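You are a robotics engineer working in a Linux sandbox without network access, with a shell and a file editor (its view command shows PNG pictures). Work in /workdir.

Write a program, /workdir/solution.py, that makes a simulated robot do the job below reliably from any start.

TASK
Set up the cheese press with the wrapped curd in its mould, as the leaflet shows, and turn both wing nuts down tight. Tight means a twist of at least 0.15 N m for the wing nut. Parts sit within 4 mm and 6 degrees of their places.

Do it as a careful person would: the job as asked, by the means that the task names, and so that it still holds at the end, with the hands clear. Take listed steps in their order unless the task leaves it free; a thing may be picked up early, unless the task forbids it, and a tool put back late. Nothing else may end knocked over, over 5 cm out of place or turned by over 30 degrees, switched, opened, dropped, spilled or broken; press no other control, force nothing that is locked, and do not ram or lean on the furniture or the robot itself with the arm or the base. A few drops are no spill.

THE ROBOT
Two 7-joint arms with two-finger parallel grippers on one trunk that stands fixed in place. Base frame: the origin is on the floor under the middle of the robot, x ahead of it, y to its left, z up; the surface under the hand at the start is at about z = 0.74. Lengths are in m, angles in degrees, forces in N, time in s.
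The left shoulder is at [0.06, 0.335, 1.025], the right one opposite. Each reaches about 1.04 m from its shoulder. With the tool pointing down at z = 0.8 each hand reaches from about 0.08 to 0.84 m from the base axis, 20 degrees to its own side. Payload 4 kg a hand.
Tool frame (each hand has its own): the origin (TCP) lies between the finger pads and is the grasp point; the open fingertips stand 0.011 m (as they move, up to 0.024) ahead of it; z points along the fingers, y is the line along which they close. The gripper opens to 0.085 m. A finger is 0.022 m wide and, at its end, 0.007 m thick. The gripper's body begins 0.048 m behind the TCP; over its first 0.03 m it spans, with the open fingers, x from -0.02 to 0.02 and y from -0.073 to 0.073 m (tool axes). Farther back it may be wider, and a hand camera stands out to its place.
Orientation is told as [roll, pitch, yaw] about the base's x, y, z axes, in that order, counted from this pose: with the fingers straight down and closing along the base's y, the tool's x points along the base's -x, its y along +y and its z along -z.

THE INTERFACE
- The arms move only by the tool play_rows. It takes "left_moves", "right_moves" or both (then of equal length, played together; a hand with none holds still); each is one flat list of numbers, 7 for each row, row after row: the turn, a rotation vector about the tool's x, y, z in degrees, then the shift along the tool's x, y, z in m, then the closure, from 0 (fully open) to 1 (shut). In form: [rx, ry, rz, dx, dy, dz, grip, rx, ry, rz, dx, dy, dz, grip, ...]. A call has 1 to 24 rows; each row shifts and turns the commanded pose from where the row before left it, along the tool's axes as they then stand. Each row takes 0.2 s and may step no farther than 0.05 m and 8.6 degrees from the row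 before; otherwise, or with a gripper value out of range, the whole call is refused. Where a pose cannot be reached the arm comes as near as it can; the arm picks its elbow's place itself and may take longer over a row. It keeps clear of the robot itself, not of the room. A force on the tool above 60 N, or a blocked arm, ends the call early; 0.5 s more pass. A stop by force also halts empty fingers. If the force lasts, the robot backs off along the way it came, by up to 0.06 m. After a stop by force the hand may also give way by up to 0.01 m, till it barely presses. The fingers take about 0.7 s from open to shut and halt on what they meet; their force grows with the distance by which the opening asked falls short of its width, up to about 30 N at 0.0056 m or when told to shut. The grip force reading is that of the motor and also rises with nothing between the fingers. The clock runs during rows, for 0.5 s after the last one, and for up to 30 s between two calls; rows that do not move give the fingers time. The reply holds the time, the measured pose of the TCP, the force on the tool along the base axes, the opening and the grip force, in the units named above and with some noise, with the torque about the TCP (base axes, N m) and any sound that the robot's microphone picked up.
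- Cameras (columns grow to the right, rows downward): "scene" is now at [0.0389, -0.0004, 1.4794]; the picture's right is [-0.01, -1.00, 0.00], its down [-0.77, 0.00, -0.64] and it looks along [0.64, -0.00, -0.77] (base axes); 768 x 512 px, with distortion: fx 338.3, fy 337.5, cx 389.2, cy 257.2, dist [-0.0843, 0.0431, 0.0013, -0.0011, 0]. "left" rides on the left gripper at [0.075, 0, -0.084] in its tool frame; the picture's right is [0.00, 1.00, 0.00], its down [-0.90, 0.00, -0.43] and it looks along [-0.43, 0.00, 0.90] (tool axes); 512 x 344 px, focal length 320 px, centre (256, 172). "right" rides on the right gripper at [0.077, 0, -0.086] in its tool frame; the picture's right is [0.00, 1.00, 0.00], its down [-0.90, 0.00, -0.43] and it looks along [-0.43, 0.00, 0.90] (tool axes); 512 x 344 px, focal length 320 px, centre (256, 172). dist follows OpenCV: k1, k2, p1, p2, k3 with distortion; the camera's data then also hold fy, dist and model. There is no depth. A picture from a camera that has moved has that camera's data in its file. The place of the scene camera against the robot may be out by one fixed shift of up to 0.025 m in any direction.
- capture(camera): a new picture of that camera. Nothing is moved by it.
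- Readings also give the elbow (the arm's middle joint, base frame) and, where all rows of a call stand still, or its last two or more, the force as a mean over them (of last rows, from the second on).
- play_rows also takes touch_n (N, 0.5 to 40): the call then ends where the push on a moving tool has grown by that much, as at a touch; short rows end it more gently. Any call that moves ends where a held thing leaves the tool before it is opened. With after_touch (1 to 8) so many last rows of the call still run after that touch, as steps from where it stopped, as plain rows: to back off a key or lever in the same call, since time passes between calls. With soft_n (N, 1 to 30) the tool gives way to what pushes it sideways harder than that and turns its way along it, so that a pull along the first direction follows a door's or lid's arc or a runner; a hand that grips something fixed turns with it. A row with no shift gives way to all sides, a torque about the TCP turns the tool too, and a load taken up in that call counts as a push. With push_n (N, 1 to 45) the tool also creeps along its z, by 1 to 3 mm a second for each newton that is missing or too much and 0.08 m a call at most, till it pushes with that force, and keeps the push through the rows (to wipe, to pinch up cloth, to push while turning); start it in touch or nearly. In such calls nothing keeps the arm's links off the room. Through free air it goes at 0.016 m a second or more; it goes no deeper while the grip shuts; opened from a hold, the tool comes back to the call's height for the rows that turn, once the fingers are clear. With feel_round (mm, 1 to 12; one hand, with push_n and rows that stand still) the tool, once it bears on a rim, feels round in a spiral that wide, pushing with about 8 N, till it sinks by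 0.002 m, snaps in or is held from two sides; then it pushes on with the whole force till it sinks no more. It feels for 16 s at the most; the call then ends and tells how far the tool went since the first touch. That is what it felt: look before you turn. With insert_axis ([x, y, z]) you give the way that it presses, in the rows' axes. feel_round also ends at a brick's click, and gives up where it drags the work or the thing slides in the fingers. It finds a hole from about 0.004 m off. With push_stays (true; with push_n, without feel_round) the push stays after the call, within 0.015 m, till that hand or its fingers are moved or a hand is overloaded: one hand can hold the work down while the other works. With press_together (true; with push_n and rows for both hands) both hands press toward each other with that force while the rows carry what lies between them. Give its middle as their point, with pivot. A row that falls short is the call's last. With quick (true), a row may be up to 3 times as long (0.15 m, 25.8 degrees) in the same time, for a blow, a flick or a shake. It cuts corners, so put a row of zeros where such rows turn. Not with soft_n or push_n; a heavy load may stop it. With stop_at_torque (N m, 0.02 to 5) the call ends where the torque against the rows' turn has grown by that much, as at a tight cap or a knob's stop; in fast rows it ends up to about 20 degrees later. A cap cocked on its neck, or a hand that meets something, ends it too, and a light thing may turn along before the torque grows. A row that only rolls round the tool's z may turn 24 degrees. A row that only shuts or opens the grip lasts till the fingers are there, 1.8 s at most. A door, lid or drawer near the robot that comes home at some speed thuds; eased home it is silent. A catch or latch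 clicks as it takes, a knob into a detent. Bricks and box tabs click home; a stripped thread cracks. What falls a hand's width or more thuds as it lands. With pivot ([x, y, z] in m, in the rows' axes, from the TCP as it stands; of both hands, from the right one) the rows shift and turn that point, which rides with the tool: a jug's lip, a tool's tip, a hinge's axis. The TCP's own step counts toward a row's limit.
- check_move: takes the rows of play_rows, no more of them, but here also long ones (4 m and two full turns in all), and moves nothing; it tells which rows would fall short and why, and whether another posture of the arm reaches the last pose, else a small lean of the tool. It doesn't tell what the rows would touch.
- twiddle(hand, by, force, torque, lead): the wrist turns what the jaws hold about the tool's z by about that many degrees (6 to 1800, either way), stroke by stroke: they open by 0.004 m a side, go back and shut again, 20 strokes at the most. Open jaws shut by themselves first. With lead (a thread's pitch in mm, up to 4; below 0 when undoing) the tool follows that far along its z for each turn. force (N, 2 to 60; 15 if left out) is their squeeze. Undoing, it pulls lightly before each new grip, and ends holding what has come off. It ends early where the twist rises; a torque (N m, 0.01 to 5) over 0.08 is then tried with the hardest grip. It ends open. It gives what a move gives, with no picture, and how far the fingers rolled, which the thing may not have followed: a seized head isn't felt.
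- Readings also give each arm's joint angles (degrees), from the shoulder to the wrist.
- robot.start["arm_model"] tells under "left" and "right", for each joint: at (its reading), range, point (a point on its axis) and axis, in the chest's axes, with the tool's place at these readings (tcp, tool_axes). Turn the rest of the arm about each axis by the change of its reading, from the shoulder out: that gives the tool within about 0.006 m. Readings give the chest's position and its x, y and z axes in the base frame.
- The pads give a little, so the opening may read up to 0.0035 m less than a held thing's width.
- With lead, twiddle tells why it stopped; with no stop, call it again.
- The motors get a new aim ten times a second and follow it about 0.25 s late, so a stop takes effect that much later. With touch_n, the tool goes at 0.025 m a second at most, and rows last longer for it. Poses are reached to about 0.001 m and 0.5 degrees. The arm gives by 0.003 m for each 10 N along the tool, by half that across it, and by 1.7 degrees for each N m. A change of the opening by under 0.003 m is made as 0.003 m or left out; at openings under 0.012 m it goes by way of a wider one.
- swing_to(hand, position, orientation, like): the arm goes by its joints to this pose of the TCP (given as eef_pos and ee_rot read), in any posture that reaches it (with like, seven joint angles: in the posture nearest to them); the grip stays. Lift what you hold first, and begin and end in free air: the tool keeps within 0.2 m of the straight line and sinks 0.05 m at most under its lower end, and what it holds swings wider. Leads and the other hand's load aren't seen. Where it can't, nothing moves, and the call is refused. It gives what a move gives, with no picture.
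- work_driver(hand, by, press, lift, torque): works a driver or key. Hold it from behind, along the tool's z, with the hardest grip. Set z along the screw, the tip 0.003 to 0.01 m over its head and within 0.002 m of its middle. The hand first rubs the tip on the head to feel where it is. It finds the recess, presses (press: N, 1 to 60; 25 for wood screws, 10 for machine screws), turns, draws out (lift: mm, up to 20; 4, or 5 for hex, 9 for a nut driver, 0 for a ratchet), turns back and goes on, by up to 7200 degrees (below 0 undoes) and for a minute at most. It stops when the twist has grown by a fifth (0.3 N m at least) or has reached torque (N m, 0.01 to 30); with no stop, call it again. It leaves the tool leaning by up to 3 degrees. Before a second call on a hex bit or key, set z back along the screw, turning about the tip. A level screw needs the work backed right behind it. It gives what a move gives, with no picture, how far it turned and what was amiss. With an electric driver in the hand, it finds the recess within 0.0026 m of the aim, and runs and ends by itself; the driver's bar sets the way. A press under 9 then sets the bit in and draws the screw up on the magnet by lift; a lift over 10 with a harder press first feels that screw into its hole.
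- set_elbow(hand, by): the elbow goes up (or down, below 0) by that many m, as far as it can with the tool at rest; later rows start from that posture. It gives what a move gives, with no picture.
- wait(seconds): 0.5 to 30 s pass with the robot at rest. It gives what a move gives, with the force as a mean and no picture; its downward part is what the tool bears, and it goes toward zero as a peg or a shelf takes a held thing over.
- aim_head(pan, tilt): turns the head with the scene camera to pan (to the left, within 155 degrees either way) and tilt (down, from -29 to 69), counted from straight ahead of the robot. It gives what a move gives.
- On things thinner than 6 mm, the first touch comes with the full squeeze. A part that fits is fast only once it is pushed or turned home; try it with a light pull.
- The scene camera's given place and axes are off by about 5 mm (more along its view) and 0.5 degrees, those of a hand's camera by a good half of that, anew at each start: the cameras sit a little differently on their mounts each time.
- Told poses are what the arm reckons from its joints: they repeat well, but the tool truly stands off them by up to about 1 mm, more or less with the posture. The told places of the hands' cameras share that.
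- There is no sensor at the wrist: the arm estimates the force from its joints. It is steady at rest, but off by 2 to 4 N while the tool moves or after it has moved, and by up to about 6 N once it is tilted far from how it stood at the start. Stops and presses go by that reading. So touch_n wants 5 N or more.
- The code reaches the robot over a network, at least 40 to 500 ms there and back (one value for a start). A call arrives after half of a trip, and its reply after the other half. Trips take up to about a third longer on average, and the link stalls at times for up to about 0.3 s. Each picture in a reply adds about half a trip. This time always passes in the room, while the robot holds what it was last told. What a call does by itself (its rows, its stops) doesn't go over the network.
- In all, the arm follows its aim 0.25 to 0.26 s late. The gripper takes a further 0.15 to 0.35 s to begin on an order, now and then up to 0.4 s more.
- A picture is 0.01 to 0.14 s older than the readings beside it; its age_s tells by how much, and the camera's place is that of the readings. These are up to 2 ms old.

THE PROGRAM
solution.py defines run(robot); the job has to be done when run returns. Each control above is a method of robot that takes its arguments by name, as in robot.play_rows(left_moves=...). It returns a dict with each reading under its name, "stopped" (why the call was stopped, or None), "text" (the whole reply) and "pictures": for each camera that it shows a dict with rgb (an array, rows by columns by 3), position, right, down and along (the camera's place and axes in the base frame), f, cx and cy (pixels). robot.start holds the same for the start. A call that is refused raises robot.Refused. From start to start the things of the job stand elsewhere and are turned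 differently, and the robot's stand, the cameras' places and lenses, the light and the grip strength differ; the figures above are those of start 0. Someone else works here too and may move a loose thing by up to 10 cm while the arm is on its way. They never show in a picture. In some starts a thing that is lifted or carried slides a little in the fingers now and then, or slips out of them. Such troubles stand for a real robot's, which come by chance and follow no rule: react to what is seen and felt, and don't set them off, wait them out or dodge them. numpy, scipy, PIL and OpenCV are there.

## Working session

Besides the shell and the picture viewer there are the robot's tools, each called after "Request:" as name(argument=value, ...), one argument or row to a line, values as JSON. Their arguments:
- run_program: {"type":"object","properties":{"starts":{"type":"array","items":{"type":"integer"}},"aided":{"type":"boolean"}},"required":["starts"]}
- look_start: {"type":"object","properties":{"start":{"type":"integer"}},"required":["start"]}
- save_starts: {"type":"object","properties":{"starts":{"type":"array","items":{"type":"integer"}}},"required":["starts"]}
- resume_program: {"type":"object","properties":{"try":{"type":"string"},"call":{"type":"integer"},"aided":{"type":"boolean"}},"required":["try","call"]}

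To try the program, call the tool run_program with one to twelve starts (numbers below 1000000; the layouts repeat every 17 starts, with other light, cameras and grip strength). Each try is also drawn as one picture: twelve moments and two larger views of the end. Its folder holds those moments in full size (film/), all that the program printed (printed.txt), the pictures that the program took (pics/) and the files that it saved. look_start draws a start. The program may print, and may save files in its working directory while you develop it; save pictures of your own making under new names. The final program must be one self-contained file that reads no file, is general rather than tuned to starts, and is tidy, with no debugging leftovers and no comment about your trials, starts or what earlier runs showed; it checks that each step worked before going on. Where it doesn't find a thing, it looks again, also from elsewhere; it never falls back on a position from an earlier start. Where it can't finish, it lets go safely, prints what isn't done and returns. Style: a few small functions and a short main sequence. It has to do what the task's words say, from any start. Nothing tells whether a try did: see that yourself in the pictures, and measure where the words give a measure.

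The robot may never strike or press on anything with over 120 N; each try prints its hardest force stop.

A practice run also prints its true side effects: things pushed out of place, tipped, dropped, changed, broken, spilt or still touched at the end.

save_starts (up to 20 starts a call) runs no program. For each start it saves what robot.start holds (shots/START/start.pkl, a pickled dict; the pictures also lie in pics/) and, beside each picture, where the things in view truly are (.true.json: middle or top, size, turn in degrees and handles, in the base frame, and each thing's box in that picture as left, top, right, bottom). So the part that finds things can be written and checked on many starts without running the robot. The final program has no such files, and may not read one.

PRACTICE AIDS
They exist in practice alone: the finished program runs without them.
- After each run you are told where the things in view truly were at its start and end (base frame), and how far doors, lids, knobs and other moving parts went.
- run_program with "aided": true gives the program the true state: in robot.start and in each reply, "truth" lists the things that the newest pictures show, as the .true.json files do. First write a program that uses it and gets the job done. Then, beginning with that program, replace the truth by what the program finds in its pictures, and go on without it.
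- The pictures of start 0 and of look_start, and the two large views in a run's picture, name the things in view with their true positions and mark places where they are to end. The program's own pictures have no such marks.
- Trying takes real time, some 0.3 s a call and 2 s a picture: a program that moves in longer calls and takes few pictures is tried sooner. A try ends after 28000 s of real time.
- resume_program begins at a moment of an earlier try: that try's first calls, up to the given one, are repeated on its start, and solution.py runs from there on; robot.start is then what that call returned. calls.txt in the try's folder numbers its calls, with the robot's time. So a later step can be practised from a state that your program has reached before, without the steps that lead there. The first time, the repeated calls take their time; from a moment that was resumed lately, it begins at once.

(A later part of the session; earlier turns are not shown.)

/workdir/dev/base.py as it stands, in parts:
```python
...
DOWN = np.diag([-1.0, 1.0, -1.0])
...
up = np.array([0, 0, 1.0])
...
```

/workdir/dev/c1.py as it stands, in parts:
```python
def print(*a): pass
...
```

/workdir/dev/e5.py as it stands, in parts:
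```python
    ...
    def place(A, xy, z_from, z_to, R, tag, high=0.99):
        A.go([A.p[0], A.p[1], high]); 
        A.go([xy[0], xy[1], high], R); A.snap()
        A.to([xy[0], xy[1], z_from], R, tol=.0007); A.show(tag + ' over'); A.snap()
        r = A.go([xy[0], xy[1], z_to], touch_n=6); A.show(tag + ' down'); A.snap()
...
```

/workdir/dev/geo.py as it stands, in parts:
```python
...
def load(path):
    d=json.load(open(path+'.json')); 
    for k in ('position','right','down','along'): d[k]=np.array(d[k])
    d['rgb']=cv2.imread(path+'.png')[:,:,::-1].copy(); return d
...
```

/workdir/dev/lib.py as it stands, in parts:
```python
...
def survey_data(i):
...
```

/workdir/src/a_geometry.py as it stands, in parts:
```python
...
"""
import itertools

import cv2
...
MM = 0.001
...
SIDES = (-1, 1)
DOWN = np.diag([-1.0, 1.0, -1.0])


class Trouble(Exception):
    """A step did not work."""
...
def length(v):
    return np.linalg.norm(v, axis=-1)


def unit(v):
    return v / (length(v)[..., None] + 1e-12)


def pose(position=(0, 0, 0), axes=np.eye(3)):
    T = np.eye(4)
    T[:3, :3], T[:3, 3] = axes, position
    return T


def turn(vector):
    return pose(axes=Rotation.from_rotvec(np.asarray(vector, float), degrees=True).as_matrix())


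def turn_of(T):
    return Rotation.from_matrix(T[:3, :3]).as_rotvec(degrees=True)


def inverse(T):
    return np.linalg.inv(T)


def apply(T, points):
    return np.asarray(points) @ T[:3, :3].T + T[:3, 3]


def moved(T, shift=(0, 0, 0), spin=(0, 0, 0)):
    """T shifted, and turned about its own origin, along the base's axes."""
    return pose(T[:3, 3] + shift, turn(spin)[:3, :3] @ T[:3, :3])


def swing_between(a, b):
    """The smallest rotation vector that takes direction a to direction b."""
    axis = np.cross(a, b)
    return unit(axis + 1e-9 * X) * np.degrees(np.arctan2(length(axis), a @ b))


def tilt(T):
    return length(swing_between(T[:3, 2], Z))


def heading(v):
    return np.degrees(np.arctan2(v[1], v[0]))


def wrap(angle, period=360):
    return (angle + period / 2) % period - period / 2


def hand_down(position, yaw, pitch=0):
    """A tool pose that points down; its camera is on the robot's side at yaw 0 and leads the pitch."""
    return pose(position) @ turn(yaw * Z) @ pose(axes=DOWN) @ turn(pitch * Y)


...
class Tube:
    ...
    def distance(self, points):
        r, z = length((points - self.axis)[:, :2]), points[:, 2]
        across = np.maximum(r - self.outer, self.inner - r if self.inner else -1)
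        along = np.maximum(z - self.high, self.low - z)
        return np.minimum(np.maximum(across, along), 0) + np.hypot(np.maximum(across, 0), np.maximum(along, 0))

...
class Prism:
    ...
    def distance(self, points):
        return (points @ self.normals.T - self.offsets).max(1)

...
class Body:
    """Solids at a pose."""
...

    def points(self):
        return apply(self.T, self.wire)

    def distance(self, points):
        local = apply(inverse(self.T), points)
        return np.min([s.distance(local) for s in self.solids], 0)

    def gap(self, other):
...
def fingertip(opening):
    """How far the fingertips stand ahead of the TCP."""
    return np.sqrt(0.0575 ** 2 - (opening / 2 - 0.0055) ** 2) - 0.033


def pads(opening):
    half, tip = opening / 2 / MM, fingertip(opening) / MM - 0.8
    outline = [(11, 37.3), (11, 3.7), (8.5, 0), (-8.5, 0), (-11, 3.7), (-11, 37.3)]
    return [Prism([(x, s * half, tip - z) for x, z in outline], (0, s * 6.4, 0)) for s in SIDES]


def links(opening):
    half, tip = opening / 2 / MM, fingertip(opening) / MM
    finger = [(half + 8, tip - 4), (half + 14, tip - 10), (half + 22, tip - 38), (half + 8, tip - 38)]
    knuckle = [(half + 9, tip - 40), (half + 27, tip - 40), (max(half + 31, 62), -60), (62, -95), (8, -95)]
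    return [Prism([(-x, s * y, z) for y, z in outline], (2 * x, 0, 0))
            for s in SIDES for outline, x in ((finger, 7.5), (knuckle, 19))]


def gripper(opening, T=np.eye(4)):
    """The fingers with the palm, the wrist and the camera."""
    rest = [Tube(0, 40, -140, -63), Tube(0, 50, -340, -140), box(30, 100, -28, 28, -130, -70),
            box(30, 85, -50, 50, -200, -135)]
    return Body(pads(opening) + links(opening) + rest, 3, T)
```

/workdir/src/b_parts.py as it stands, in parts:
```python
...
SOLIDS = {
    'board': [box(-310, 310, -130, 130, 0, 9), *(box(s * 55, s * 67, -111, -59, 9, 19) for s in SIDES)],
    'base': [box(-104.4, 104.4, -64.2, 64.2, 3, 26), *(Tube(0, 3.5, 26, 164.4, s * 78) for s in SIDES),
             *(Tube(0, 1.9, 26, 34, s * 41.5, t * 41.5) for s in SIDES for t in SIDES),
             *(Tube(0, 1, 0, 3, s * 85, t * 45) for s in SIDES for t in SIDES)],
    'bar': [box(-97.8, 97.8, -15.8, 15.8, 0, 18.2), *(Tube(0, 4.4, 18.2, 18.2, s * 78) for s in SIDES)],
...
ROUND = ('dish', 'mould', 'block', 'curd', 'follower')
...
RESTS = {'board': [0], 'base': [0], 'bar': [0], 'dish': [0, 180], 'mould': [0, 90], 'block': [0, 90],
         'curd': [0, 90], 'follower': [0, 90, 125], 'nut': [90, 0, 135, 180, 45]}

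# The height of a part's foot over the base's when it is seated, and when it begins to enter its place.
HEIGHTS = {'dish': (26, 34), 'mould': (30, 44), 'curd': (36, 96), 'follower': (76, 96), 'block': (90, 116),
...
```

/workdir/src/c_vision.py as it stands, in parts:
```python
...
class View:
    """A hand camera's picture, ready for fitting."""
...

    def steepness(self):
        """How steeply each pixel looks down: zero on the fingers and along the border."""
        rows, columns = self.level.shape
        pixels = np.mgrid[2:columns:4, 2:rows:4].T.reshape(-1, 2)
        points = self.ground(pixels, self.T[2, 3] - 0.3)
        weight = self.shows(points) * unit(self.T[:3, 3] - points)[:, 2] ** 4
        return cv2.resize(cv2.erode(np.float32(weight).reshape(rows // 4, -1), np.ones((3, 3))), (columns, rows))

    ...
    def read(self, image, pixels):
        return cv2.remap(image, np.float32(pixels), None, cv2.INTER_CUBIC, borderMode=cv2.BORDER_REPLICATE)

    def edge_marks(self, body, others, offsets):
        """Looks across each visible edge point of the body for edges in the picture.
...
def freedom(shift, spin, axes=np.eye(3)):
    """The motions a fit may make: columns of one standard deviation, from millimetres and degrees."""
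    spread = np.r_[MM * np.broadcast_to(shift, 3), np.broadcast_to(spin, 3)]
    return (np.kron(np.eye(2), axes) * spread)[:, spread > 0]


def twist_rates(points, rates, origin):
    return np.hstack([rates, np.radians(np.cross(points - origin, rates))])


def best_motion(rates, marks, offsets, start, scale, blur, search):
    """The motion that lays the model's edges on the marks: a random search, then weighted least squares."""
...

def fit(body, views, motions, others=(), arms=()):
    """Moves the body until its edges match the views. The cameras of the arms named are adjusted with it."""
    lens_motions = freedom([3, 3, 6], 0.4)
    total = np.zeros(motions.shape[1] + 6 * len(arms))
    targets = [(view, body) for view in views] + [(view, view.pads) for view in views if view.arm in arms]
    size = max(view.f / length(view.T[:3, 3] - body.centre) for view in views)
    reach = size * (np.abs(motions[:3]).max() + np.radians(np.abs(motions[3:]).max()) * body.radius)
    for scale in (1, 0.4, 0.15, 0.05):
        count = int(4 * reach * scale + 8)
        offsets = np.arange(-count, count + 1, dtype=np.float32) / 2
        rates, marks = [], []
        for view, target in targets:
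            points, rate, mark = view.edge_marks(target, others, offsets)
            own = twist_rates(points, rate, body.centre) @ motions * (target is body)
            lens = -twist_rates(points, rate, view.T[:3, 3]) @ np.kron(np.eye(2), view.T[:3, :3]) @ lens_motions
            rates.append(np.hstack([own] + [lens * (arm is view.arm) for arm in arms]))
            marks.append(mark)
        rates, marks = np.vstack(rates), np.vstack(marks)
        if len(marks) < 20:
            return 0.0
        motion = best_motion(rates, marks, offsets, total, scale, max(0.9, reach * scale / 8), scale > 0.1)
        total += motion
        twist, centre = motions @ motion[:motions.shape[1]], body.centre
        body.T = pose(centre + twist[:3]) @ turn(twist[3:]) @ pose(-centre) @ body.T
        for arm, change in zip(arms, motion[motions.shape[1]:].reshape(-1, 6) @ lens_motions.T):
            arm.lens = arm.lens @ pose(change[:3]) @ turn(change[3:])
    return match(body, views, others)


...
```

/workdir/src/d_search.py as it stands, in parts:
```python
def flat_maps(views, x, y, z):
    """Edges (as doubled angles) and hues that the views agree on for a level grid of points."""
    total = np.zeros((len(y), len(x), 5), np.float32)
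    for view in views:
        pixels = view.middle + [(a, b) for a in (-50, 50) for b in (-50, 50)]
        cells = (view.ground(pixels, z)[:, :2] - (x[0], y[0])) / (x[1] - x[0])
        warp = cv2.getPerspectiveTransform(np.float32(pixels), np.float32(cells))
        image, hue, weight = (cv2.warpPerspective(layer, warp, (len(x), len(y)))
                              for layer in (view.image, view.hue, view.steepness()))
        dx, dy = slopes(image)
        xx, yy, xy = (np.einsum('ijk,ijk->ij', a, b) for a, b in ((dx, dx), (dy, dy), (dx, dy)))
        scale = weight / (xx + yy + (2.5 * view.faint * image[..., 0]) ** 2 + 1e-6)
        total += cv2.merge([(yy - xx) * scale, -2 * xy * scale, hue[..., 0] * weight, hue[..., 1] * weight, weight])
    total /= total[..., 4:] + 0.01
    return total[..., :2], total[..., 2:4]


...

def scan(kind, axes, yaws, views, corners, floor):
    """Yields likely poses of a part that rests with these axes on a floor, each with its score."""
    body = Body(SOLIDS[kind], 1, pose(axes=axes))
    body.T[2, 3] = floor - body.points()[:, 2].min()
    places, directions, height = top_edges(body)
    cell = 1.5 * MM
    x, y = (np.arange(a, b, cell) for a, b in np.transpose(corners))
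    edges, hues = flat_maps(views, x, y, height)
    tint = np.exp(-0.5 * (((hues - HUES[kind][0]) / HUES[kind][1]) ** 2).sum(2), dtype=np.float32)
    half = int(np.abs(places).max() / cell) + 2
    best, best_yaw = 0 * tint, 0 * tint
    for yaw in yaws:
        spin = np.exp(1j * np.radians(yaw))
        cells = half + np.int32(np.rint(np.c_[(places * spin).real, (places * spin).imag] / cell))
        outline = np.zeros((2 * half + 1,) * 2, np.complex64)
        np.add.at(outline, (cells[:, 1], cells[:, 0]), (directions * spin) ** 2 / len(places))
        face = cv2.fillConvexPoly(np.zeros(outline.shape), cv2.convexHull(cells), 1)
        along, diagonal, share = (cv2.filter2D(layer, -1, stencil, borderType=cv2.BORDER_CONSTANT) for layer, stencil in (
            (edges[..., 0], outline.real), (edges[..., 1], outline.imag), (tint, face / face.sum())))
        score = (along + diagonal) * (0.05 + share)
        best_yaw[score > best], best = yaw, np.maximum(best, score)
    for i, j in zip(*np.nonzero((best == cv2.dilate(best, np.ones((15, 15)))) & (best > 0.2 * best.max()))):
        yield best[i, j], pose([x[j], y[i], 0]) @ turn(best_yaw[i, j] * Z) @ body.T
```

```bash
cd /workdir; cat dev/e12.py; head -c 5000 runs/016_start0/printed.txt; echo; head -c 5000 runs/017_start0/printed.txt
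```

```text
def see(robot, p):
    T = robot.capture(camera='right')['truth']
    ts = [t for t in T if t['name'] == 'wing nut']
    t = min(ts, key=lambda t: np.linalg.norm(np.array(t['centre']) - p))
    o = {k['name'].split()[-1]: (k['centre'], k['yaw'], k['tilt']) for k in T if k['name'] in ('cheese press base', 'pressing bar', 'push block')}
    return t, o
def extra(A):
    x = [l for l in A.last['text'].split('\n') if not any(k in l for k in ('_eef', '_ee_', '_contact', '_torque:', '_gripper', '_joint', '_elbow', 'chest', 'head pan', 'clock', 'allow', 'mean force'))]
    if x: print('      ', x)
def brief(A, tag, to):
    t, o = to; y = to_rpy(A.mR)[2]
    print(tag, 'yaw', round(y, 1), 'lag', round((t['yaw'] - y + 90) % 180 - 90), 'F', A.force, 'Tz', A.torque[2], 'w', A.width, t['centre'], t['foot_top_z'][0], o); extra(A)
def run(robot):
    L, A = Arm(robot, 'left'), Arm(robot, 'right')
    rods = [np.array([0.341, 0.085, 0.9105]), np.array([0.349, -0.071, 0.9105])]
    A.go(A.mp + 0.05 * up); q, e = A.kin.ik(A.mp, tool(-120), A.q); A.swing(A.mp, tool(-120), like=q)
    for s in range(10):
        rod = rods[s % 2]
        A.to(A.mp * [1, 1, 0] + 0.96 * up); A.fly(rod + 0.05 * up, tool(-120))
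        t, o = see(robot, rod); yaw = (t['yaw'] + 125) % 180 - 125
        rod[:2] = t['centre'][:2]; rod[2] = t['foot_top_z'][0] + 0.0285
        A.fly(rod + 0.05 * up, tool(yaw)); A.to(rod, tool(yaw))
        A.jaw(0.0); brief(A, 'shut %d' % (s % 2), see(robot, rod))
        for k in range(6):
            r = A.play([[0, 0, 5, 0, 0, 0, 1]] * 6, stop_at_torque=0.7); brief(A, 'turn', see(robot, rod))
            if r['stopped']: break
        A.jaw(0.052); brief(A, 'open', see(robot, rod))
        if r['stopped'] and s % 2 == 1: break
   fly [ 33.  36. -40.  81.  23.  71. -15.] 0.0 0
   fly [ 33.  36. -40.  81.  23.  71.  81.] 0.0 -96
shut 0 yaw -23.6 lag 0 F [ 0.4 -1.3  0.5] Tz 0.04 w 0.0181 [0.341, 0.085, 0.895] 0.883 {'base': ([0.345, 0.007, 0.822], -87.0, 0), 'block': ([0.341, 0.007, 0.847], -171.0, 0), 'bar': ([0.345, 0.007, 0.873], -87.0, 0)}
turn yaw -53.7 lag 0 F [ 0.4 -0.2  0.3] Tz 0.11 w 0.0181 [0.341, 0.085, 0.895] 0.883 {'base': ([0.345, 0.007, 0.822], -87.0, 0), 'block': ([0.341, 0.007, 0.847], -171.0, 0), 'bar': ([0.345, 0.007, 0.873], -87.0, 0)}
turn yaw -83.6 lag 0 F [ 0.4 -0.2  0.3] Tz 0.28 w 0.0181 [0.341, 0.085, 0.894] 0.883 {'base': ([0.345, 0.007, 0.822], -87.0, 0), 'bar': ([0.345, 0.007, 0.873], -87.0, 0)}
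turn yaw -113.6 lag -1 F [ 3.6 -0.3  0.7] Tz 0.1 w 0.0181 [0.341, 0.085, 0.894] 0.883 {'base': ([0.345, 0.007, 0.822], -87.0, 0), 'block': ([0.341, 0.007, 0.847], -171.0, 0), 'bar': ([0.345, 0.007, 0.873], -87.0, 0)}
turn yaw -143.7 lag 0 F [ 2.9 -0.3  1.3] Tz 0.0 w 0.0181 [0.341, 0.085, 0.894] 0.883 {'base': ([0.345, 0.007, 0.822], -87.0, 0), 'block': ([0.341, 0.007, 0.847], -171.0, 0), 'bar': ([0.345, 0.007, 0.873], -87.0, 0)}
turn yaw -173.8 lag 0 F [ 2.8 -1.8  0.2] Tz 0.11 w 0.0181 [0.341, 0.085, 0.894] 0.883 {'base': ([0.345, 0.007, 0.822], -87.0, 0), 'block': ([0.341, 0.007, 0.847], -171.0, 0), 'bar': ([0.345, 0.007, 0.873], -87.0, 0)}
turn yaw 156.0 lag 0 F [ 3.3 -1.8  0.5] Tz -0.02 w 0.0181 [0.341, 0.085, 0.894] 0.882 {'base': ([0.345, 0.007, 0.822], -87.0, 0), 'block': ([0.341, 0.007, 0.847], -171.0, 0), 'bar': ([0.345, 0.007, 0.873], -87.0, 0)}
open yaw 156.5 lag 0 F [ 0.6 -1.1  0.9] Tz -0.05 w 0.0522 [0.341, 0.085, 0.894] 0.883 {'base': ([0.345, 0.007, 0.822], -87.0, 0), 'block': ([0.341, 0.007, 0.847], -171.0, 0), 'bar': ([0.345, 0.007, 0.873], -87.0, 0)}
   fly [ 12.  21. -40. 103.  15.  61.   3.] 0.0 -84
   fly [ 12.  21. -40. 103.  15.  61.   2.] 0.0 1
shut 1 yaw -121.2 lag 0 F [ 0.8 -2.4  0. ] Tz -0.04 w 0.0181 [0.348, -0.071, 0.894] 0.883 {'base': ([0.344, 0.007, 0.822], -87.0, 0), 'block': ([0.341, 0.007, 0.847], -171.0, 0), 'bar': ([0.344, 0.007, 0.873], -87.0, 0)}
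turn yaw -151.1 lag 0 F [ 1.4 -1.6  0.4] Tz 0.07 w 0.0181 [0.348, -0.071, 0.894] 0.883 {'base': ([0.344, 0.007, 0.822], -87.0, 0), 'block': ([0.341, 0.007, 0.847], -171.0, 0), 'bar': ([0.344, 0.007, 0.873], -87.0, 0)}
turn yaw 178.9 lag 0 F [ 3.9 -3.6  0.3] Tz 0.04 w 0.0181 [0.348, -0.071, 0.894] 0.883 {'base': ([0.344, 0.007, 0.822], -87.0, 0), 'block': ([0.341, 0.007, 0.847], -171.0, 0), 'bar': ([0.344, 0.007, 0.873], -87.0, 0)}
turn yaw 149.0 lag 0 F [ 1.8 -3.8  1.3] Tz 0.0 w 0.0181 [0.348, -0.071, 0.894] 0.882 {'base': ([0.344, 0.007, 0.822], -87.0, 0), 'block': ([0.341, 0.007, 0.847], -171.0, 0), 'bar': ([0.344, 0.007, 0.873], -87.0, 0)}
turn yaw 118.7 lag 0 F [ 0.3 -6.3  1.9] Tz 0.06 w 0.0181 [0.348, -0.071, 0.894] 0.882 {'base': ([0.344, 0.007, 0.822], -87.0, 0), 'block': ([0.341, 0.007, 0.847], -171.0, 0), 'bar': ([0.344, 0.007, 0.873], -87.0, 0)}
turn yaw 88.8 lag 0 F [ 1.8 -5.   0.5] Tz 0.05 w 0.0181 [0.348, -0.071, 0.894] 0.882 {'base': ([0.344, 0.007, 0.822], -87.0, 0), 'bar': ([0.344, 0.007, 0.873], -87.0, 0)}
turn yaw 59.0 lag 1 F [-0.5 -5.5  2.1] Tz 0.14 w 0.0181 [0.348, -0.071, 0.894] 0.882 {'base': ([0.344, 0.007, 0.822], -87.0, 0), 'block': ([0.341, 0.007, 0.847], -171.0, 0), 'bar': ([0.344, 0.007, 0.873], -87.0, 0)}
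open yaw 59.0 lag 1 F [ 0.5 -1.1  0.8] Tz 0.12 w 0.0522 [0.348, -0.071, 0.894] 0.882 {'base': ([0.344, 0.007, 0.822], -87.0, 0), 'bar': ([0.344, 0.007, 0.873], -87.0, 0)}
   fly [ 33.  36. -40.  81.  23.  71. -15.] 0.0 -181
   fly [ 33.  36. -40.  81.  23.  71.  81.] 0.0 -96
shut 0 yaw -23.9 lag -1 F [-1.1 -2.7  0.3] Tz -0.09 w 0.0181 [0.341, 0.085, 0.894] 0.882 {'base': ([0.344, 0.007, 0.822], -88.0, 0), 'block': ([0.341, 0.007, 0.847], -171.0, 0), 'bar': ([0.344, 0.007, 0.873], -87.0, 0)}
turn yaw -54.1 lag -1 F [-0.7 -3.1  1.1] Tz -0.03 w 0.0181 [0.341, 0.085, 0.894] 0.882 {'base': ([0.344, 0.007, 0.822], -88.0, 0), 'block': ([0.341, 0.007, 0.847], -171.0, 0), 'bar': ([0.344, 0.007, 0.873], -87.0, 0)}
turn yaw -83.9 lag 0 F [ 0.  -2.1  1.2] Tz 0.12 w 0.0181 [0.341, 0.085, 0.894] 0.882 {'base': ([0.344, 0.007, 0.822], -88.0, 0), 'bar': ([0.344, 0.007, 0.873], -87.0, 0)}
turn yaw -113.9 lag 0 F [-0.1 -1.4  0.4] Tz -0.09 w 0.0181 [0.341, 0.085, 0.894] 0.882 {'base': ([0.344, 0.007, 0.822], -88.0, 0), 'block': ([0.341, 0.007, 0.847], -171.0, 0), 'bar': ([0.344, 0.007, 0.873], -87.0, 0)}
turn yaw -144.2 lag -1 F [-0.2 -4.1 -0.1] Tz 0.08 w 0.0181 [0.341, 0.085, 0.894] 0.882 {'base': ([0.344, 0.007, 0.822], -88.0, 0), 'block': ([0.341, 0.007, 0.847], -171.0, 0), 'bar': ([0.344, 0.007, 0.873], -87.0, 0)}
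turn yaw -174.2 lag 0 F [ 1.9 -3.5  1.1] Tz 0.17 w 0.0181 [0.341, 0.085, 0.893] 0.882 {'base': ([0.344, 0.007, 0.822], -88.0, 0), 'block': ([0.341, 0.007, 0.847], -171.0, 0), 'bar': ([0.344, 0.007, 0.873], -87.0, 0)}
turn yaw 155.9 lag 0 F [ 1.  -3.3  0.6] Tz 0.13 w 0.0181 [0.341, 0.085, 0.893] 0.882 {'base':
     Tz [-0.08 -0.08 -0.15 -0.12 -0.13 -0.04 -0.09 -0.15] mean -0.105
turn yaw 109.9 lag 14 F [-0.3  1.9  0.9] Tz 0.14 w 0.0178 [0.348, -0.069, 0.893] 0.882 {'base': ([0.345, 0.009, 0.822], -88.0, 0), 'bar': ([0.344, 0.009, 0.873], -88.0, 0)}
     Tz [0.07 0.1  0.16 0.11 0.07 0.07 0.12 0.13] mean 0.104
turn yaw 100.0 lag 22 F [ 1.3 -0.2  0. ] Tz 0.27 w 0.0166 [0.348, -0.069, 0.893] 0.882 {'base': ([0.345, 0.009, 0.822], -88.0, 0), 'block': ([0.341, 0.009, 0.847], -172.0, 0), 'bar': ([0.344, 0.009, 0.873], -88.0, 0)}
     Tz [0.17 0.15 0.1  0.22 0.09 0.1  0.17 0.21] mean 0.151
turn yaw 90.1 lag 23 F [ 0.5 -0.9  0. ] Tz 0.33 w 0.0163 [0.348, -0.069, 0.893] 0.882 {'base': ([0.345, 0.009, 0.822], -88.0, 0), 'bar': ([0.344, 0.009, 0.873], -88.0, 0)}
     Tz [0.25 0.22 0.27 0.22 0.1  0.11 0.16 0.19] mean 0.190
turn yaw 80.1 lag 24 F [0.1 0.  0.5] Tz 0.25 w 0.0166 [0.348, -0.069, 0.893] 0.882 {'base': ([0.345, 0.009, 0.822], -88.0, 0), 'bar': ([0.344, 0.009, 0.873], -88.0, 0)}
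     Tz [0.24 0.23 0.25 0.31 0.18 0.24 0.11 0.16] mean 0.215
turn yaw 70.4 lag 25 F [-0.6 -0.8  0.5] Tz 0.35 w 0.0166 [0.348, -0.069, 0.893] 0.882 {'base': ([0.345, 0.009, 0.822], -88.0, 0), 'block': ([0.341, 0.009, 0.847], -172.0, 0), 'bar': ([0.344, 0.009, 0.873], -88.0, 0)}
     Tz [0.28 0.15 0.02 0.05 0.31 0.   0.12 0.1 ] mean 0.129
turn yaw 60.2 lag 27 F [-0.3 -0.2  0.7] Tz 0.39 w 0.0166 [0.348, -0.069, 0.893] 0.882 {'base': ([0.345, 0.009, 0.822], -88.0, 0), 'block': ([0.341, 0.009, 0.847], -172.0, 0), 'bar': ([0.344, 0.009, 0.873], -88.0, 0)}
     Tz [0.34 0.08 0.35 0.36 0.06 0.09 0.16 0.2 ] mean 0.205
     Tz [-0.11 -0.1  -0.09 -0.11 -0.1  -0.1  -0.1  -0.1 ] mean -0.101
   fly [ 13.  26. -40. 108.  20.  53.  23.] 0.0 -205
     Tz [0.03 0.03 0.02 0.02 0.02 0.02 0.02 0.02] mean 0.022
shut yaw -95.1 lag 1 F [-0.7 -0.2  0.6] Tz 0.11 w 0.0181 [0.348, -0.069, 0.893] 0.882 {'base': ([0.345, 0.009, 0.822], -88.0, 0), 'block': ([0.341, 0.009, 0.847], -172.0, 0), 'bar': ([0.344, 0.009, 0.873], -88.0, 0)}
     Tz [-0.02  0.05  0.03 -0.12 -0.01 -0.02 -0.05  0.13] mean -0.001
turn yaw -105.3 lag 11 F [ 0.2 -1.1  0.3] Tz -0.04 w 0.0178 [0.348, -0.069, 0.893] 0.882 {'base': ([0.345, 0.009, 0.822], -88.0, 0), 'block': ([0.341, 0.009, 0.847], -172.0, 0), 'bar': ([0.344, 0.009, 0.873], -88.0, 0)}
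     Tz [-0.01  0.05  0.03  0.01  0.04 -0.04 -0.11 -0.12] mean -0.019
turn yaw -115.0 lag 21 F [ 1.  -0.6  0.7] Tz 0.32 w 0.0166 [0.348, -0.069, 0.893] 0.882 {'base': ([0.345, 0.009, 0.822], -88.0, 0), 'block': ([0.341, 0.009, 0.847], -172.0, 0), 'bar': ([0.344, 0.009, 0.873], -88.0, 0)}
     Tz [0.29 0.23 0.17 0.22 0.12 0.28 0.21 0.22] mean 0.218
turn yaw -124.6 lag 28 F [ 1.3 -0.9  1.7] Tz 0.17 w 0.017 [0.348, -0.069, 0.893] 0.882 {'base': ([0.345, 0.009, 0.822], -88.0, 0), 'block': ([0.341, 0.009, 0.847], -172.0, 0), 'bar': ([0.344, 0.009, 0.873], -88.0, 0)}
     Tz [ 0.31  0.03  0.01  0.08  0.26  0.   -0.04  0.24] mean 0.111
turn yaw -134.1 lag 28 F [0.8 1.7 0.5] Tz 0.51 w 0.017 [0.348, -0.069, 0.893] 0.882 {'base': ([0.345, 0.009, 0.822], -88.0, 0), 'block': ([0.341, 0.009, 0.847], -172.0, 0), 'bar': ([0.344, 0.009, 0.873], -88.0, 0)}
     Tz [0.15 0.29 0.14 0.12 0.15 0.01 0.29 0.01] mean 0.145
turn yaw -144.1 lag 29 F [0.6 1.3 0.8] Tz 0.59 w 0.0178 [0.348, -0.07, 0.893] 0.882 {'base': ([0.345, 0.008, 0.822], -88.0, 0), 'block': ([0.341, 0.009, 0.847], -172.0, 0), 'bar': ([0.345, 0.008, 0.873], -88.0, 0)}
     Tz [0.44 0.13 0.27 0.29 0.1  0.03 0.24 0.21] mean 0.214
turn yaw -154.3 lag 29 F [-1.8  2.4  0.7] Tz 0.6 w 0.0178 [0.346, -0.069, 0.893] 0.882 {'base': ([0.348, 0.009, 0.822], -91.0, 0), 'block': ([0.344, 0.01, 0.847], -175.0, 0), 'bar': ([0.348, 0.01, 0.873], -92.0, 0)}
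     Tz [0.55 0.47 0.35 0.52 0.27 0.53 0.29 0.45] mean 0.429
turn yaw -164.6 lag 29 F [ 0.   2.7 -0.1] Tz 0.55 w 0.017 [0.348, -0.068, 0.893] 0.882 {'base': ([0.362, 0.009, 0.822], -100.0, 0), 'block': ([0.358, 0.011, 0.847], 176.0, 0), 'bar': ([0.361, 0.009, 0.873], -101.0, 0)}
     Tz [0.47 0.36 0.43 0.29 0.54 0.27 0.38 0.49] mean 0.404
     Tz [0.12 0.13 0.12 0.12 0.11 0.12 0.11 0.12] mean 0.119
   fly [ 33.  36. -40.  81.  23.  71. -15.] 0.0 -45
   fly [ 31.  39. -40.  76.  25.  74.  50.] 0.0 -61
     Tz [-0.01 -0.01  0.    0.   -0.01 -0.01  0.   -0.01] mean -0.006
twiddle yaw -83.9 lag 24 F [ 0.1 -0.7  1.1] Tz -0.05 w 0.0281 [0.378, 0.085, 0.893] 0.882 {'base': ([0.362, 0.008, 0.822], -101.0, 0), 'bar': ([0.362, 0.008, 0.873], -101.0, 0)}
       ['fingers rolled: 22.0', 'strokes: 2', 'stopped: the twist at the wrist rose to the torque asked for']
clock: 1046.9
left_eef_pos: [0.3995, 0.3484, 1.0003]
left_ee_rot: [0.3, 0.0, 92.1]
left_contact_force: [-0.8, -2.6, 1.1]
left_mean force: [-0.77, -2.68, 1.01]
left_torque: [0.51, -0.44, -0.17]
left_gripper_width: 0.0851
left_gripper_force: 0.1
left_joint angles: [-27.0, 9.4, -27.3, 106.4, 4.6, 65.7, 85.9]
left_elbow: [0.116, 0.3651, 1.4401]
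right_eef_pos: [0.3777, 0.0848, 0.9112]
right_ee_rot: [0.0, 0.2, -83.9]
right_contact_force: [0
```

```bash
cd /workdir; cp -r src src_ctx3; python - <<'E'
import re
a=open('src/a_geometry.py').read()
a=a.replace("import itertools\n","import functools\nimport itertools\n")
a=a.replace("DOWN = np.diag([-1.0, 1.0, -1.0])\n","DOWN = np.diag([-1.0, 1.0, -1.0])\nOPEN = 85 * MM\n")
a=a.replace('''def heading(v):''','''def lean(tool):
    return 180 - tilt(tool)


def raised(T, z):
    return moved(T, max(z - T[2, 3], 0) * Z)


def heading(v):''')
a=a.replace('''    def points(self):
        return apply(self.T, self.wire)
''','''    def points(self):
        return apply(self.T, self.wire)

    def resting(self, T, floor):
        """The pose T, lowered or lifted till the body stands on the floor."""
        return moved(T, (floor - apply(T, self.wire)[:, 2].min()) * Z)
''')
a=a.replace('''def gripper(opening, T=np.eye(4)):
''','''@functools.cache
def gripper(opening):
''').replace("return Body(pads(opening) + links(opening) + rest, 3, T)","return Body(pads(opening) + links(opening) + rest, 3)")
open('src/a_geometry.py','w').write(a)

b=open('src/b_parts.py').read()
b=b[:b.index("# The height of a part's foot")]+'''# The height of a part's foot over the base's: seated, where it is let go, and where it begins to enter its place.
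HEIGHTS = {'dish': (26, 26, 34), 'mould': (30, 30, 44), 'curd': (36, 75, 96), 'follower': (76, 76, 96),
           'block': (90, 90, 116), 'bar': (124, 124, 164), 'nut': (142, 149, 164)}


class Grip:
    """A way to hold a part: where the pads sit, the part's width there and the openings to use, in millimetres."""

    def __init__(self, point, yaws, width, wide, squeeze, loose, roll=0, spins=range(0, 360, 15)):
        self.width, self.wide, self.squeeze, self.loose = MM * np.array([width, wide, squeeze, loose])
        self.frames = [hand_down(MM * np.array(point), yaw) @ turn(roll * X) for yaw in yaws]
        self.spins = [turn(spin * Z) for spin in spins]

    def tools(self):
        """Yields tool poses in the part's frame, each with a cost for how little of the pads bears."""
        for frame, pitch, short in itertools.product(self.frames, range(-180, 180, 15), (0, 3, 6)):
            yield 4 * short, frame @ turn(pitch * Y) @ pose(((8 - short) * MM - fingertip(self.width)) * Z)


# The first grip puts a part in its place; any of them will do to shift it or stand it up.
HALF_TURNS = (0, 180)
NUT_ROLLS = (0, 9, -9, 18, -18, 180, 189, 171, 198, 162)
GRIPS = {
    'base': [Grip((78, 0, 130), (90, -90), width=8, wide=40, squeeze=0, loose=30, spins=HALF_TURNS)],
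    'bar': [Grip((-17, 0, 10), [0], width=32, wide=52, squeeze=0, loose=45, spins=HALF_TURNS)],
    'dish': [Grip((52.5, 0, 14), (90, -90), width=4, wide=20, squeeze=0, loose=20)],
    'mould': [Grip((0, 0, 49), [0], width=59, wide=80, squeeze=54, loose=70)],
    'block': [Grip((0, 0, 24), [0], width=39.5, wide=62, squeeze=34, loose=50)],
    'curd': [Grip((0, 0, 31), [0], width=46, wide=72, squeeze=45.5, loose=56)],
    'follower': [Grip((0, 0, 32), [0], width=16, wide=40, squeeze=0, loose=24)],
    'nut': [Grip((0, 0, 12), [0], width=18, wide=30, squeeze=0, loose=30, spins=HALF_TURNS),
            Grip((0, 0, 21), [90], width=39, wide=52, squeeze=30, loose=54, spins=NUT_ROLLS),
            Grip((0, 0, 9.5), (0, 180), width=19, wide=34, squeeze=0, loose=34, roll=90, spins=NUT_ROLLS)],
}


class Part(Body):
    def __init__(self, kind):
        super().__init__(SOLIDS[kind], {'board': 6, 'base': 3, 'nut': 1}.get(kind, 2))
        self.kind = kind
'''
open('src/b_parts.py','w').write(b)

c=open('src/c_vision.py').read()
c=c.replace('''    def steepness(self):''','''    @functools.cached_property
    def steepness(self):''')
c=c[:c.index("def fit(")]+'''def fit(bodies, views, motions, scene=(), arms=()):
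    """Moves the bodies as one till their edges match the views, and adjusts the cameras of the arms named."""
    lens_motions, lead = freedom([3, 3, 6], 0.4), bodies[0]
    total = np.zeros(motions.shape[1] + 6 * len(arms))
    targets = [*itertools.product(views, bodies), *((view, view.pads) for view in views if view.arm in arms)]
    stray = np.abs(motions[:3]).max(initial=3 * MM * len(arms)) + np.radians(motions[3:].max(initial=0)) * lead.radius
    reach = stray * max(view.f / length(view.T[:3, 3] - lead.centre) for view in views)
    for scale in (1, 0.4, 0.15, 0.05):
        count = int(4 * reach * scale + 8)
        offsets = np.arange(-count, count + 1, dtype=np.float32) / 2
        rates, marks, centre = [], [], lead.centre
        for view, target in targets:
            points, rate, mark = view.edge_marks(target, scene, offsets)
            own = twist_rates(points, rate, centre) @ motions * (target in bodies)
            lens = -twist_rates(points, rate, view.T[:3, 3]) @ np.kron(np.eye(2), view.T[:3, :3]) @ lens_motions
            rates.append(np.hstack([own] + [lens * (arm is view.arm) for arm in arms]))
            marks.append(mark)
        rates, marks = np.vstack(rates), np.vstack(marks)
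        if len(marks) < 20:
            return 0.0
        motion = best_motion(rates, marks, offsets, total, scale, max(0.9, reach * scale / 8), scale > 0.1)
        total += motion
        twist = motions @ motion[:motions.shape[1]]
        for body in bodies:
            body.T = pose(centre + twist[:3]) @ turn(twist[3:]) @ pose(-centre) @ body.T
        for arm, change in zip(arms, motion[motions.shape[1]:].reshape(-1, 6) @ lens_motions.T):
            arm.lens = arm.lens @ pose(change[:3]) @ turn(change[3:])
    return match(bodies, views, scene)


def match(bodies, views, scene=()):
    """The share of the bodies' visible edges that the views bear out."""
    offsets = np.arange(-4, 5, dtype=np.float32) / 2
    marks = np.vstack([view.edge_marks(body, scene, offsets)[2] for view in views for body in bodies])
    return float((marks * np.exp(-0.5 * (offsets / 1.2) ** 2)).max(1).sum() / (len(marks) + 10))


'''
open('src/c_vision.py','w').write(c)

d=open('src/d_search.py').read()
d=d.replace("view.steepness()","view.steepness")
d=d.replace('''def scan(kind, axes, yaws, views, corners, floor):
    """Yields likely poses of a part that rests with these axes on a floor, each with its score."""
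    body = Body(SOLIDS[kind], 1, pose(axes=axes))
    body.T[2, 3] = floor - body.points()[:, 2].min()
''','''def scan(kind, rest, floor, views, corners):
    """Yields likely poses of a part that rests with this tilt on a floor, each with its score."""
    body = Body(SOLIDS[kind], 1)
    body.T = body.resting(turn(rest * X), floor)
    period = 360 if rest % 180 else 1 if kind in ROUND else 180
''').replace("    for yaw in yaws:\n","    for yaw in np.arange(0, period, np.degrees(7 * MM / body.radius)):\n")
d+='''

def search(part, rests, floors, views, corners, scene):
    """Puts the part where it matches the views best, clear of the rest of the scene; returns the match."""
    others = [body for body in scene if body is not part]
    likely = [found for rest in rests for floor in floors for found in scan(part.kind, rest, floor, views, corners)]
    tried, start = [], part.T
    for score, part.T in sorted(likely, key=lambda found: -found[0])[:40]:
        if len(tried) == 6 or tried and score < 0.4 * tried[0][1]:
            break
        if all(np.mean(other.distance(part.points()) < MM) < 0.4 for other in others):
            fit([part], views, freedom(3, np.degrees(4 * MM / part.radius)), scene)
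            tried.append((fit([part], views, freedom(2, np.degrees(3 * MM / part.radius)), scene), score, part.T))
    quality, _, part.T = max(tried, key=lambda found: found[0] * found[1] ** 0.25, default=(0, 0, start))
    return quality
'''
open('src/d_search.py','w').write(d)
E
cat > dev/t16.py <<'E'
exec(open('/workdir/dev/lib.py').read())
LL = pickle.load(open('/workdir/data/lenses.pkl', 'rb'))
for i in map(int, sys.argv[1:]):
    arms, views, T, _ = survey_data(i); t0=time.time(); out=[]
    for n,a in arms.items():
        V=[v for v in views if v.arm is a]
        for v in V[:2]: q=fit([v.pads],[v],freedom(0,0),arms=[a])
        d=inverse(LL[(i,n)])@a.lens; out.append(f'{q:.2f} {length(d[:3,3])*1000:.1f}mm {length(turn_of(d)):.2f}')
    scene=[]
    for kind in ('board','base','bar','dish','mould','block','curd','follower','nut','nut'):
        p=Part(kind)
        q=search(p, RESTS[kind][:1], [.74] if kind=='board' else [.74,.749,.759], views, [(0.2,-0.6),(0.9,0.6)], scene); scene.append(p)
        tt=min([t for t in T if t['kind']==kind], key=lambda t: length(p.centre-t['centre']))
        out.append(f"{kind[:3]} {q:.2f} {1000*length((p.centre-tt['centre'])[:2]):.0f}/{tilt(p.T)-tt['tilt']:.0f}")
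    print(i,' | '.join(out), round(time.time()-t0), flush=True)
E
export OMP_NUM_THREADS=1 OPENBLAS_NUM_THREADS=1; (python dev/t16.py 0 1 2 3 4 5 6 7 8 > /tmp/a.txt 2>&1 & python dev/t16.py 9 10 11 12 13 14 15 16 > /tmp/b.txt 2>&1; wait); cat /tmp/a.txt /tmp/b.txt
```

```text
Still running in the background as job /tmp/bash_jobs.1000/067b5d3ffa18 (pid 4489).
```

```bash
cd /workdir; cat > src/e_arm.py <<'E'
# ---------------------------------------------------------------- the arms

EASY_POSTURE = np.array([0, 45, -40, 90, 35, 60, 0.0])
JOINT_LIMITS = np.array([(-160, 160), (5, 115), (-160, 160), (15, 140), (-160, 160), (15, 110), (-150, 150)])


class Arm:
    """An arm with its gripper, its camera and the part that it holds."""

    def __init__(self, robot, side):
        self.robot, self.side, self.name = robot, side, 'left' if side > 0 else 'right'
        model = robot.start['arm_model'][self.name]
        chest = pose(robot.start['chest position'], np.transpose(robot.start['chest axes']))
        self.zero, self.pivots = np.array(model['at']), apply(chest, model['point'])
        self.axes = unit(np.array(model['axis']) @ chest[:3, :3].T)
        self.tool = chest @ pose(model['tcp'], np.transpose(model['tool_axes']))
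        self.lens, self.opening, self.load, self.hold = np.eye(4), OPEN, None, None
        self.note(robot.start)

    def note(self, reply):
        """Takes the readings from a reply; returns why its call was stopped, if it was."""
        position, angles, self.width, self.joints = (
            reply[f'{self.name}_{key}'] for key in ('eef_pos', 'ee_rot', 'gripper_width', 'joint angles'))
        self.T = pose(position, Rotation.from_euler('xyz', angles, degrees=True).as_matrix() @ DOWN)
        if self.load:
            self.load.T = self.T @ self.hold
        return reply['stopped']

    def chain(self, joints):
        """The joints' points and axes, and the tool's pose."""
        T, points, axes = np.eye(4), [], []
        spins = Rotation.from_rotvec(self.axes * (joints - self.zero)[:, None], degrees=True).as_matrix()
        for pivot, axis, spin in zip(self.pivots, self.axes, spins):
            points.append(apply(T, pivot))
            axes.append(T[:3, :3] @ axis)
            T = T @ pose(pivot - spin @ pivot, spin)
        return np.array(points), np.array(axes), T @ self.tool

    def posture(self, T):
        """Joint angles for a tool pose with the elbow up and out, and by how much they miss it."""
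        joints = EASY_POSTURE.copy()
        for _ in range(20):
            points, axes, tool = self.chain(joints)
            miss = np.r_[T[:3, 3] - tool[:3, 3], 0.3 * np.radians(swing_between(tool[:3, 2], T[:3, 2]))]
            if length(miss) < MM:
                break
            rates = np.hstack([np.cross(axes, tool[:3, 3] - points), 0.3 * axes]) * (np.arange(7) != 2)[:, None]
            change = np.degrees(np.linalg.solve(rates @ rates.T + 1e-4 * np.eye(7), rates @ miss))
            joints += change * min(1, 25 / np.abs(change).max())
        joints[6] = wrap(joints[6] + self.side * turn_of(inverse(tool) @ T)[2])
        return joints, length(miss)

    def strain(self, T):
        """A cost for coming near the joints' limits."""
        joints, miss = self.posture(T)
        spare = np.minimum(joints - JOINT_LIMITS[:, 0], JOINT_LIMITS[:, 1] - joints)
        return np.inf if miss > MM or spare.min() < 0 else np.maximum(20 - spare, 0).sum()

    def wound(self, T=None):
        """How far the wrist is rolled clockwise from the middle of its range, now or at a pose."""
        return self.side * (self.joints if T is None else self.posture(T)[0])[6]

    def route(self, start, end, stride):
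        """Poses along a straight way, rolling the way round that the wrist's range allows."""
        shift, swing = end[:3, 3] - start[:3, 3], swing_between(start[:3, 2], end[:3, 2])
        roll = turn_of(inverse(moved(start, spin=swing)) @ end)[2]
        if length(shift) > 0.05 or np.hypot(roll, length(swing)) > 5:
            roll += 360 * round((self.wound(end) - self.wound() - roll) / 360)
        count = int(max(length(shift) / stride, np.hypot(length(swing), roll) / 8)) + 1
        return [moved(start, k * shift, k * swing) @ turn(k * roll * Z) for k in np.linspace(0, 1, count + 1)]

    def moves(self, poses):
        steps = [inverse(a) @ b for a, b in zip(poses, poses[1:])]
        rows = [[*turn_of(step), *step[:3, 3], 1 - self.opening / OPEN] for step in steps]
        return {f'{self.name}_moves': np.ravel(rows).tolist()}

    def play(self, poses, **options):
        """Moves through the poses; returns why it stopped early, if it did."""
        for first in range(0, len(poses) - 1, 24):
            stopped = self.note(self.robot.play_rows(**self.moves(poses[first:first + 25]), **options))
            if stopped:
                return stopped

    def go(self, T, within=2 * MM):
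        """Moves straight to a pose through free air."""
        for _ in range(3):
            miss = inverse(self.T) @ T
            if length(miss[:3, 3]) + 0.08 * np.radians(length(turn_of(miss))) < within:
                return
            poses = self.route(self.T, T, 0.03)
            if len(poses) > 3 and 'fall short' in self.robot.check_move(**self.moves(thinned(poses)))['text']:
                raise Trouble('a pose is out of reach')
            if stopped := self.play(poses):
                raise Trouble(stopped)
        if length(self.T[:3, 3] - T[:3, 3]) > 4 * MM:
            raise Trouble('the hand did not arrive')

    def lower(self, T, touch=6):
        """Creeps to a pose or till the hand meets something; returns how far above the pose it ends."""
        while True:
            start = self.T[2, 3]
            stopped = self.play(self.route(self.T, T, 3 * MM), touch_n=touch)
            above, progress = self.T[2, 3] - T[2, 3], start - self.T[2, 3]
            if not stopped or above < 4 * MM or progress < 2.5 * MM:
                return above

    def twist(self, angle, lead=0.0, **options):
        """Rolls the hand clockwise and advances it by a thread's lead for each turn."""
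        angles = np.linspace(0, angle, int(abs(angle) / 8.4) + 2)
        return self.play([self.T @ pose(a / 360 * lead * Z) @ turn(a * Z) for a in angles], **options)

    def jaw(self, opening):
        if opening != self.opening:
            self.opening = opening
            self.play([self.T, self.T])

    def swing(self, T):
        """Goes to a pose by the joints, into the easy posture."""
        angles = Rotation.from_matrix(T[:3, :3] @ DOWN).as_euler('xyz', degrees=True)
        self.note(self.robot.swing_to(hand=self.name, position=T[:3, 3].tolist(), orientation=angles.tolist(),
                                      like=self.posture(T)[0].tolist()))

    def look(self):
        self.note(self.robot.wait(seconds=0.5))
        return View(self.robot.capture(camera=self.name)['pictures'][self.name], self)


def thinned(poses):
    """No more of the poses than one call takes."""
    return [poses[round(i)] for i in np.linspace(0, len(poses) - 1, min(len(poses), 25))]


E
cat /tmp/a.txt /tmp/b.txt
```

```text
0 0.80 0.2mm 0.12 | 0.78 1.0mm 0.27 | boa 0.52 2/0 | bas 0.73 1/0 | bar 0.75 1/0 | dis 0.68 0/1 | mou 0.72 1/0 | blo 0.83 1/1 | cur 0.56 2/1 | fol 0.65 1/1 | nut 0.53 2/-6 | nut 0.55 2/-3 81
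1 0.75 0.7mm 0.16 | 0.81 0.7mm 0.18 | boa 0.59 1/0 | bas 0.76 1/0 | bar 0.80 1/0 | dis 0.69 1/3 | mou 0.76 1/0 | blo 0.87 0/1 | cur 0.60 1/1 | fol 0.56 0/1 | nut 0.63 0/1 | nut 0.65 1/2 81
2 0.81 1.0mm 0.28 | 0.73 0.5mm 0.25 | boa 0.55 1/0 | bas 0.74 1/0 | bar 0.86 1/0 | dis 0.71 1/0 | mou 0.75 1/0 | blo 0.90 1/1 | cur 0.47 1/1 | fol 0.65 1/-3 | nut 0.55 1/4 | nut 0.55 1/4 85
3 0.81 0.5mm 0.25 | 0.80 0.7mm 0.22 | boa 0.57 2/1 | bas 0.78 1/0 | bar 0.83 2/1 | dis 0.71 2/1 | mou 0.79 0/0 | blo 0.91 2/1 | cur 0.52 2/1 | fol 0.63 1/-3 | nut 0.61 2/-9 | nut 0.61 2/-9 83
4 0.78 0.7mm 0.23 | 0.78 0.8mm 0.39 | boa 0.56 1/1 | bas 0.80 2/0 | bar 0.83 2/4 | dis 0.71 1/1 | mou 0.81 1/0 | blo 0.88 1/1 | cur 0.64 2/2 | fol 0.75 1/1 | nut 0.73 1/4 | nut 0.72 1/4 80
5 0.76 0.4mm 0.18 | 0.74 0.5mm 0.17 | boa 0.53 0/1 | bas 0.74 0/0 | bar 0.80 1/1 | dis 0.73 1/0 | mou 0.75 1/1 | blo 0.87 1/1 | cur 0.44 1/2 | fol 0.64 1/1 | nut 0.53 0/2 | nut 0.48 1/2 82
6 0.81 0.6mm 0.32 | 0.80 0.9mm 0.32 | boa 0.57 2/0 | bas 0.78 2/0 | bar 0.87 2/1 | dis 0.74 1/1 | mou 0.80 2/0 | blo 0.92 2/1 | cur 0.59 2/1 | fol 0.72 2/2 | nut 0.68 2/-1 | nut 0.65 2/-2 83
9 0.86 1.1mm 0.40 | 0.85 0.9mm 0.33 | boa 0.60 2/0 | bas 0.81 1/0 | bar 0.87 1/1 | dis 0.74 1/0 | mou 0.80 1/0 | blo 0.90 1/-1 | cur 0.63 2/2 | fol 0.72 1/1 | nut 0.72 1/-1 | nut 0.72 1/-0 80
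10 0.79 0.4mm 0.13 | 0.74 0.4mm 0.13 | boa 0.62 1/0 | bas 0.76 1/0 | bar 0.83 1/1 | dis 0.69 1/1 | mou 0.78 1/-0 | blo 0.90 1/1 | cur 0.44 2/0 | fol 0.65 1/1 | nut 0.61 2/-0 | nut 0.61 2/-1 81
11 0.86 0.8mm 0.46 | 0.86 1.0mm 0.65 | boa 0.50 3/1 | bas 0.64 2/1 | bar 0.68 3/5 | dis 0.70 2/0 | mou 0.68 3/-0 | blo 0.70 2/1 | cur 0.59 3/2 | fol 0.62 2/1 | nut 0.52 3/0 | nut 0.53 3/-0 83
12 0.78 0.8mm 0.14 | 0.80 1.0mm 0.36 | boa 0.50 1/0 | bas 0.76 0/0 | bar 0.80 1/0 | dis 0.70 1/1 | mou 0.76 1/0 | blo 0.84 1/1 | cur 0.62 2/0 | fol 0.69 1/-0 | nut 0.64 1/-6 | nut 0.65 1/-7 77
13 0.81 0.9mm 0.33 | 0.81 0.8mm 0.38 | boa 0.64 2/1 | bas 0.78 2/0 | bar 0.87 2/3 | dis 0.76 2/1 | mou 0.82 1/0 | blo 0.90 2/1 | cur 0.60 1/0 | fol 0.72 2/1 | nut 0.64 2/-0 | nut 0.64 2/-0 80
14 0.74 1.0mm 0.43 | 0.83 1.4mm 0.46 | boa 0.52 2/0 | bas 0.62 1/0 | bar 0.69 4/13 | dis 0.66 2/2 | mou 0.77 1/0 | blo 0.76 1/-1 | cur 0.58 2/1 | fol 0.52 1/-3 | nut 0.67 1/2 | nut 0.67 1/2 80
15 0.79 0.3mm 0.21 | 0.76 0.5mm 0.19 | boa 0.57 1/0 | bas 0.77 1/0 | bar 0.82 1/3 | dis 0.75 1/1 | mou 0.77 1/0 | blo 0.88 1/0 | cur 0.56 1/1 | fol 0.69 1/-1 | nut 0.57 1/1 | nut 0.62 1/7 77
```

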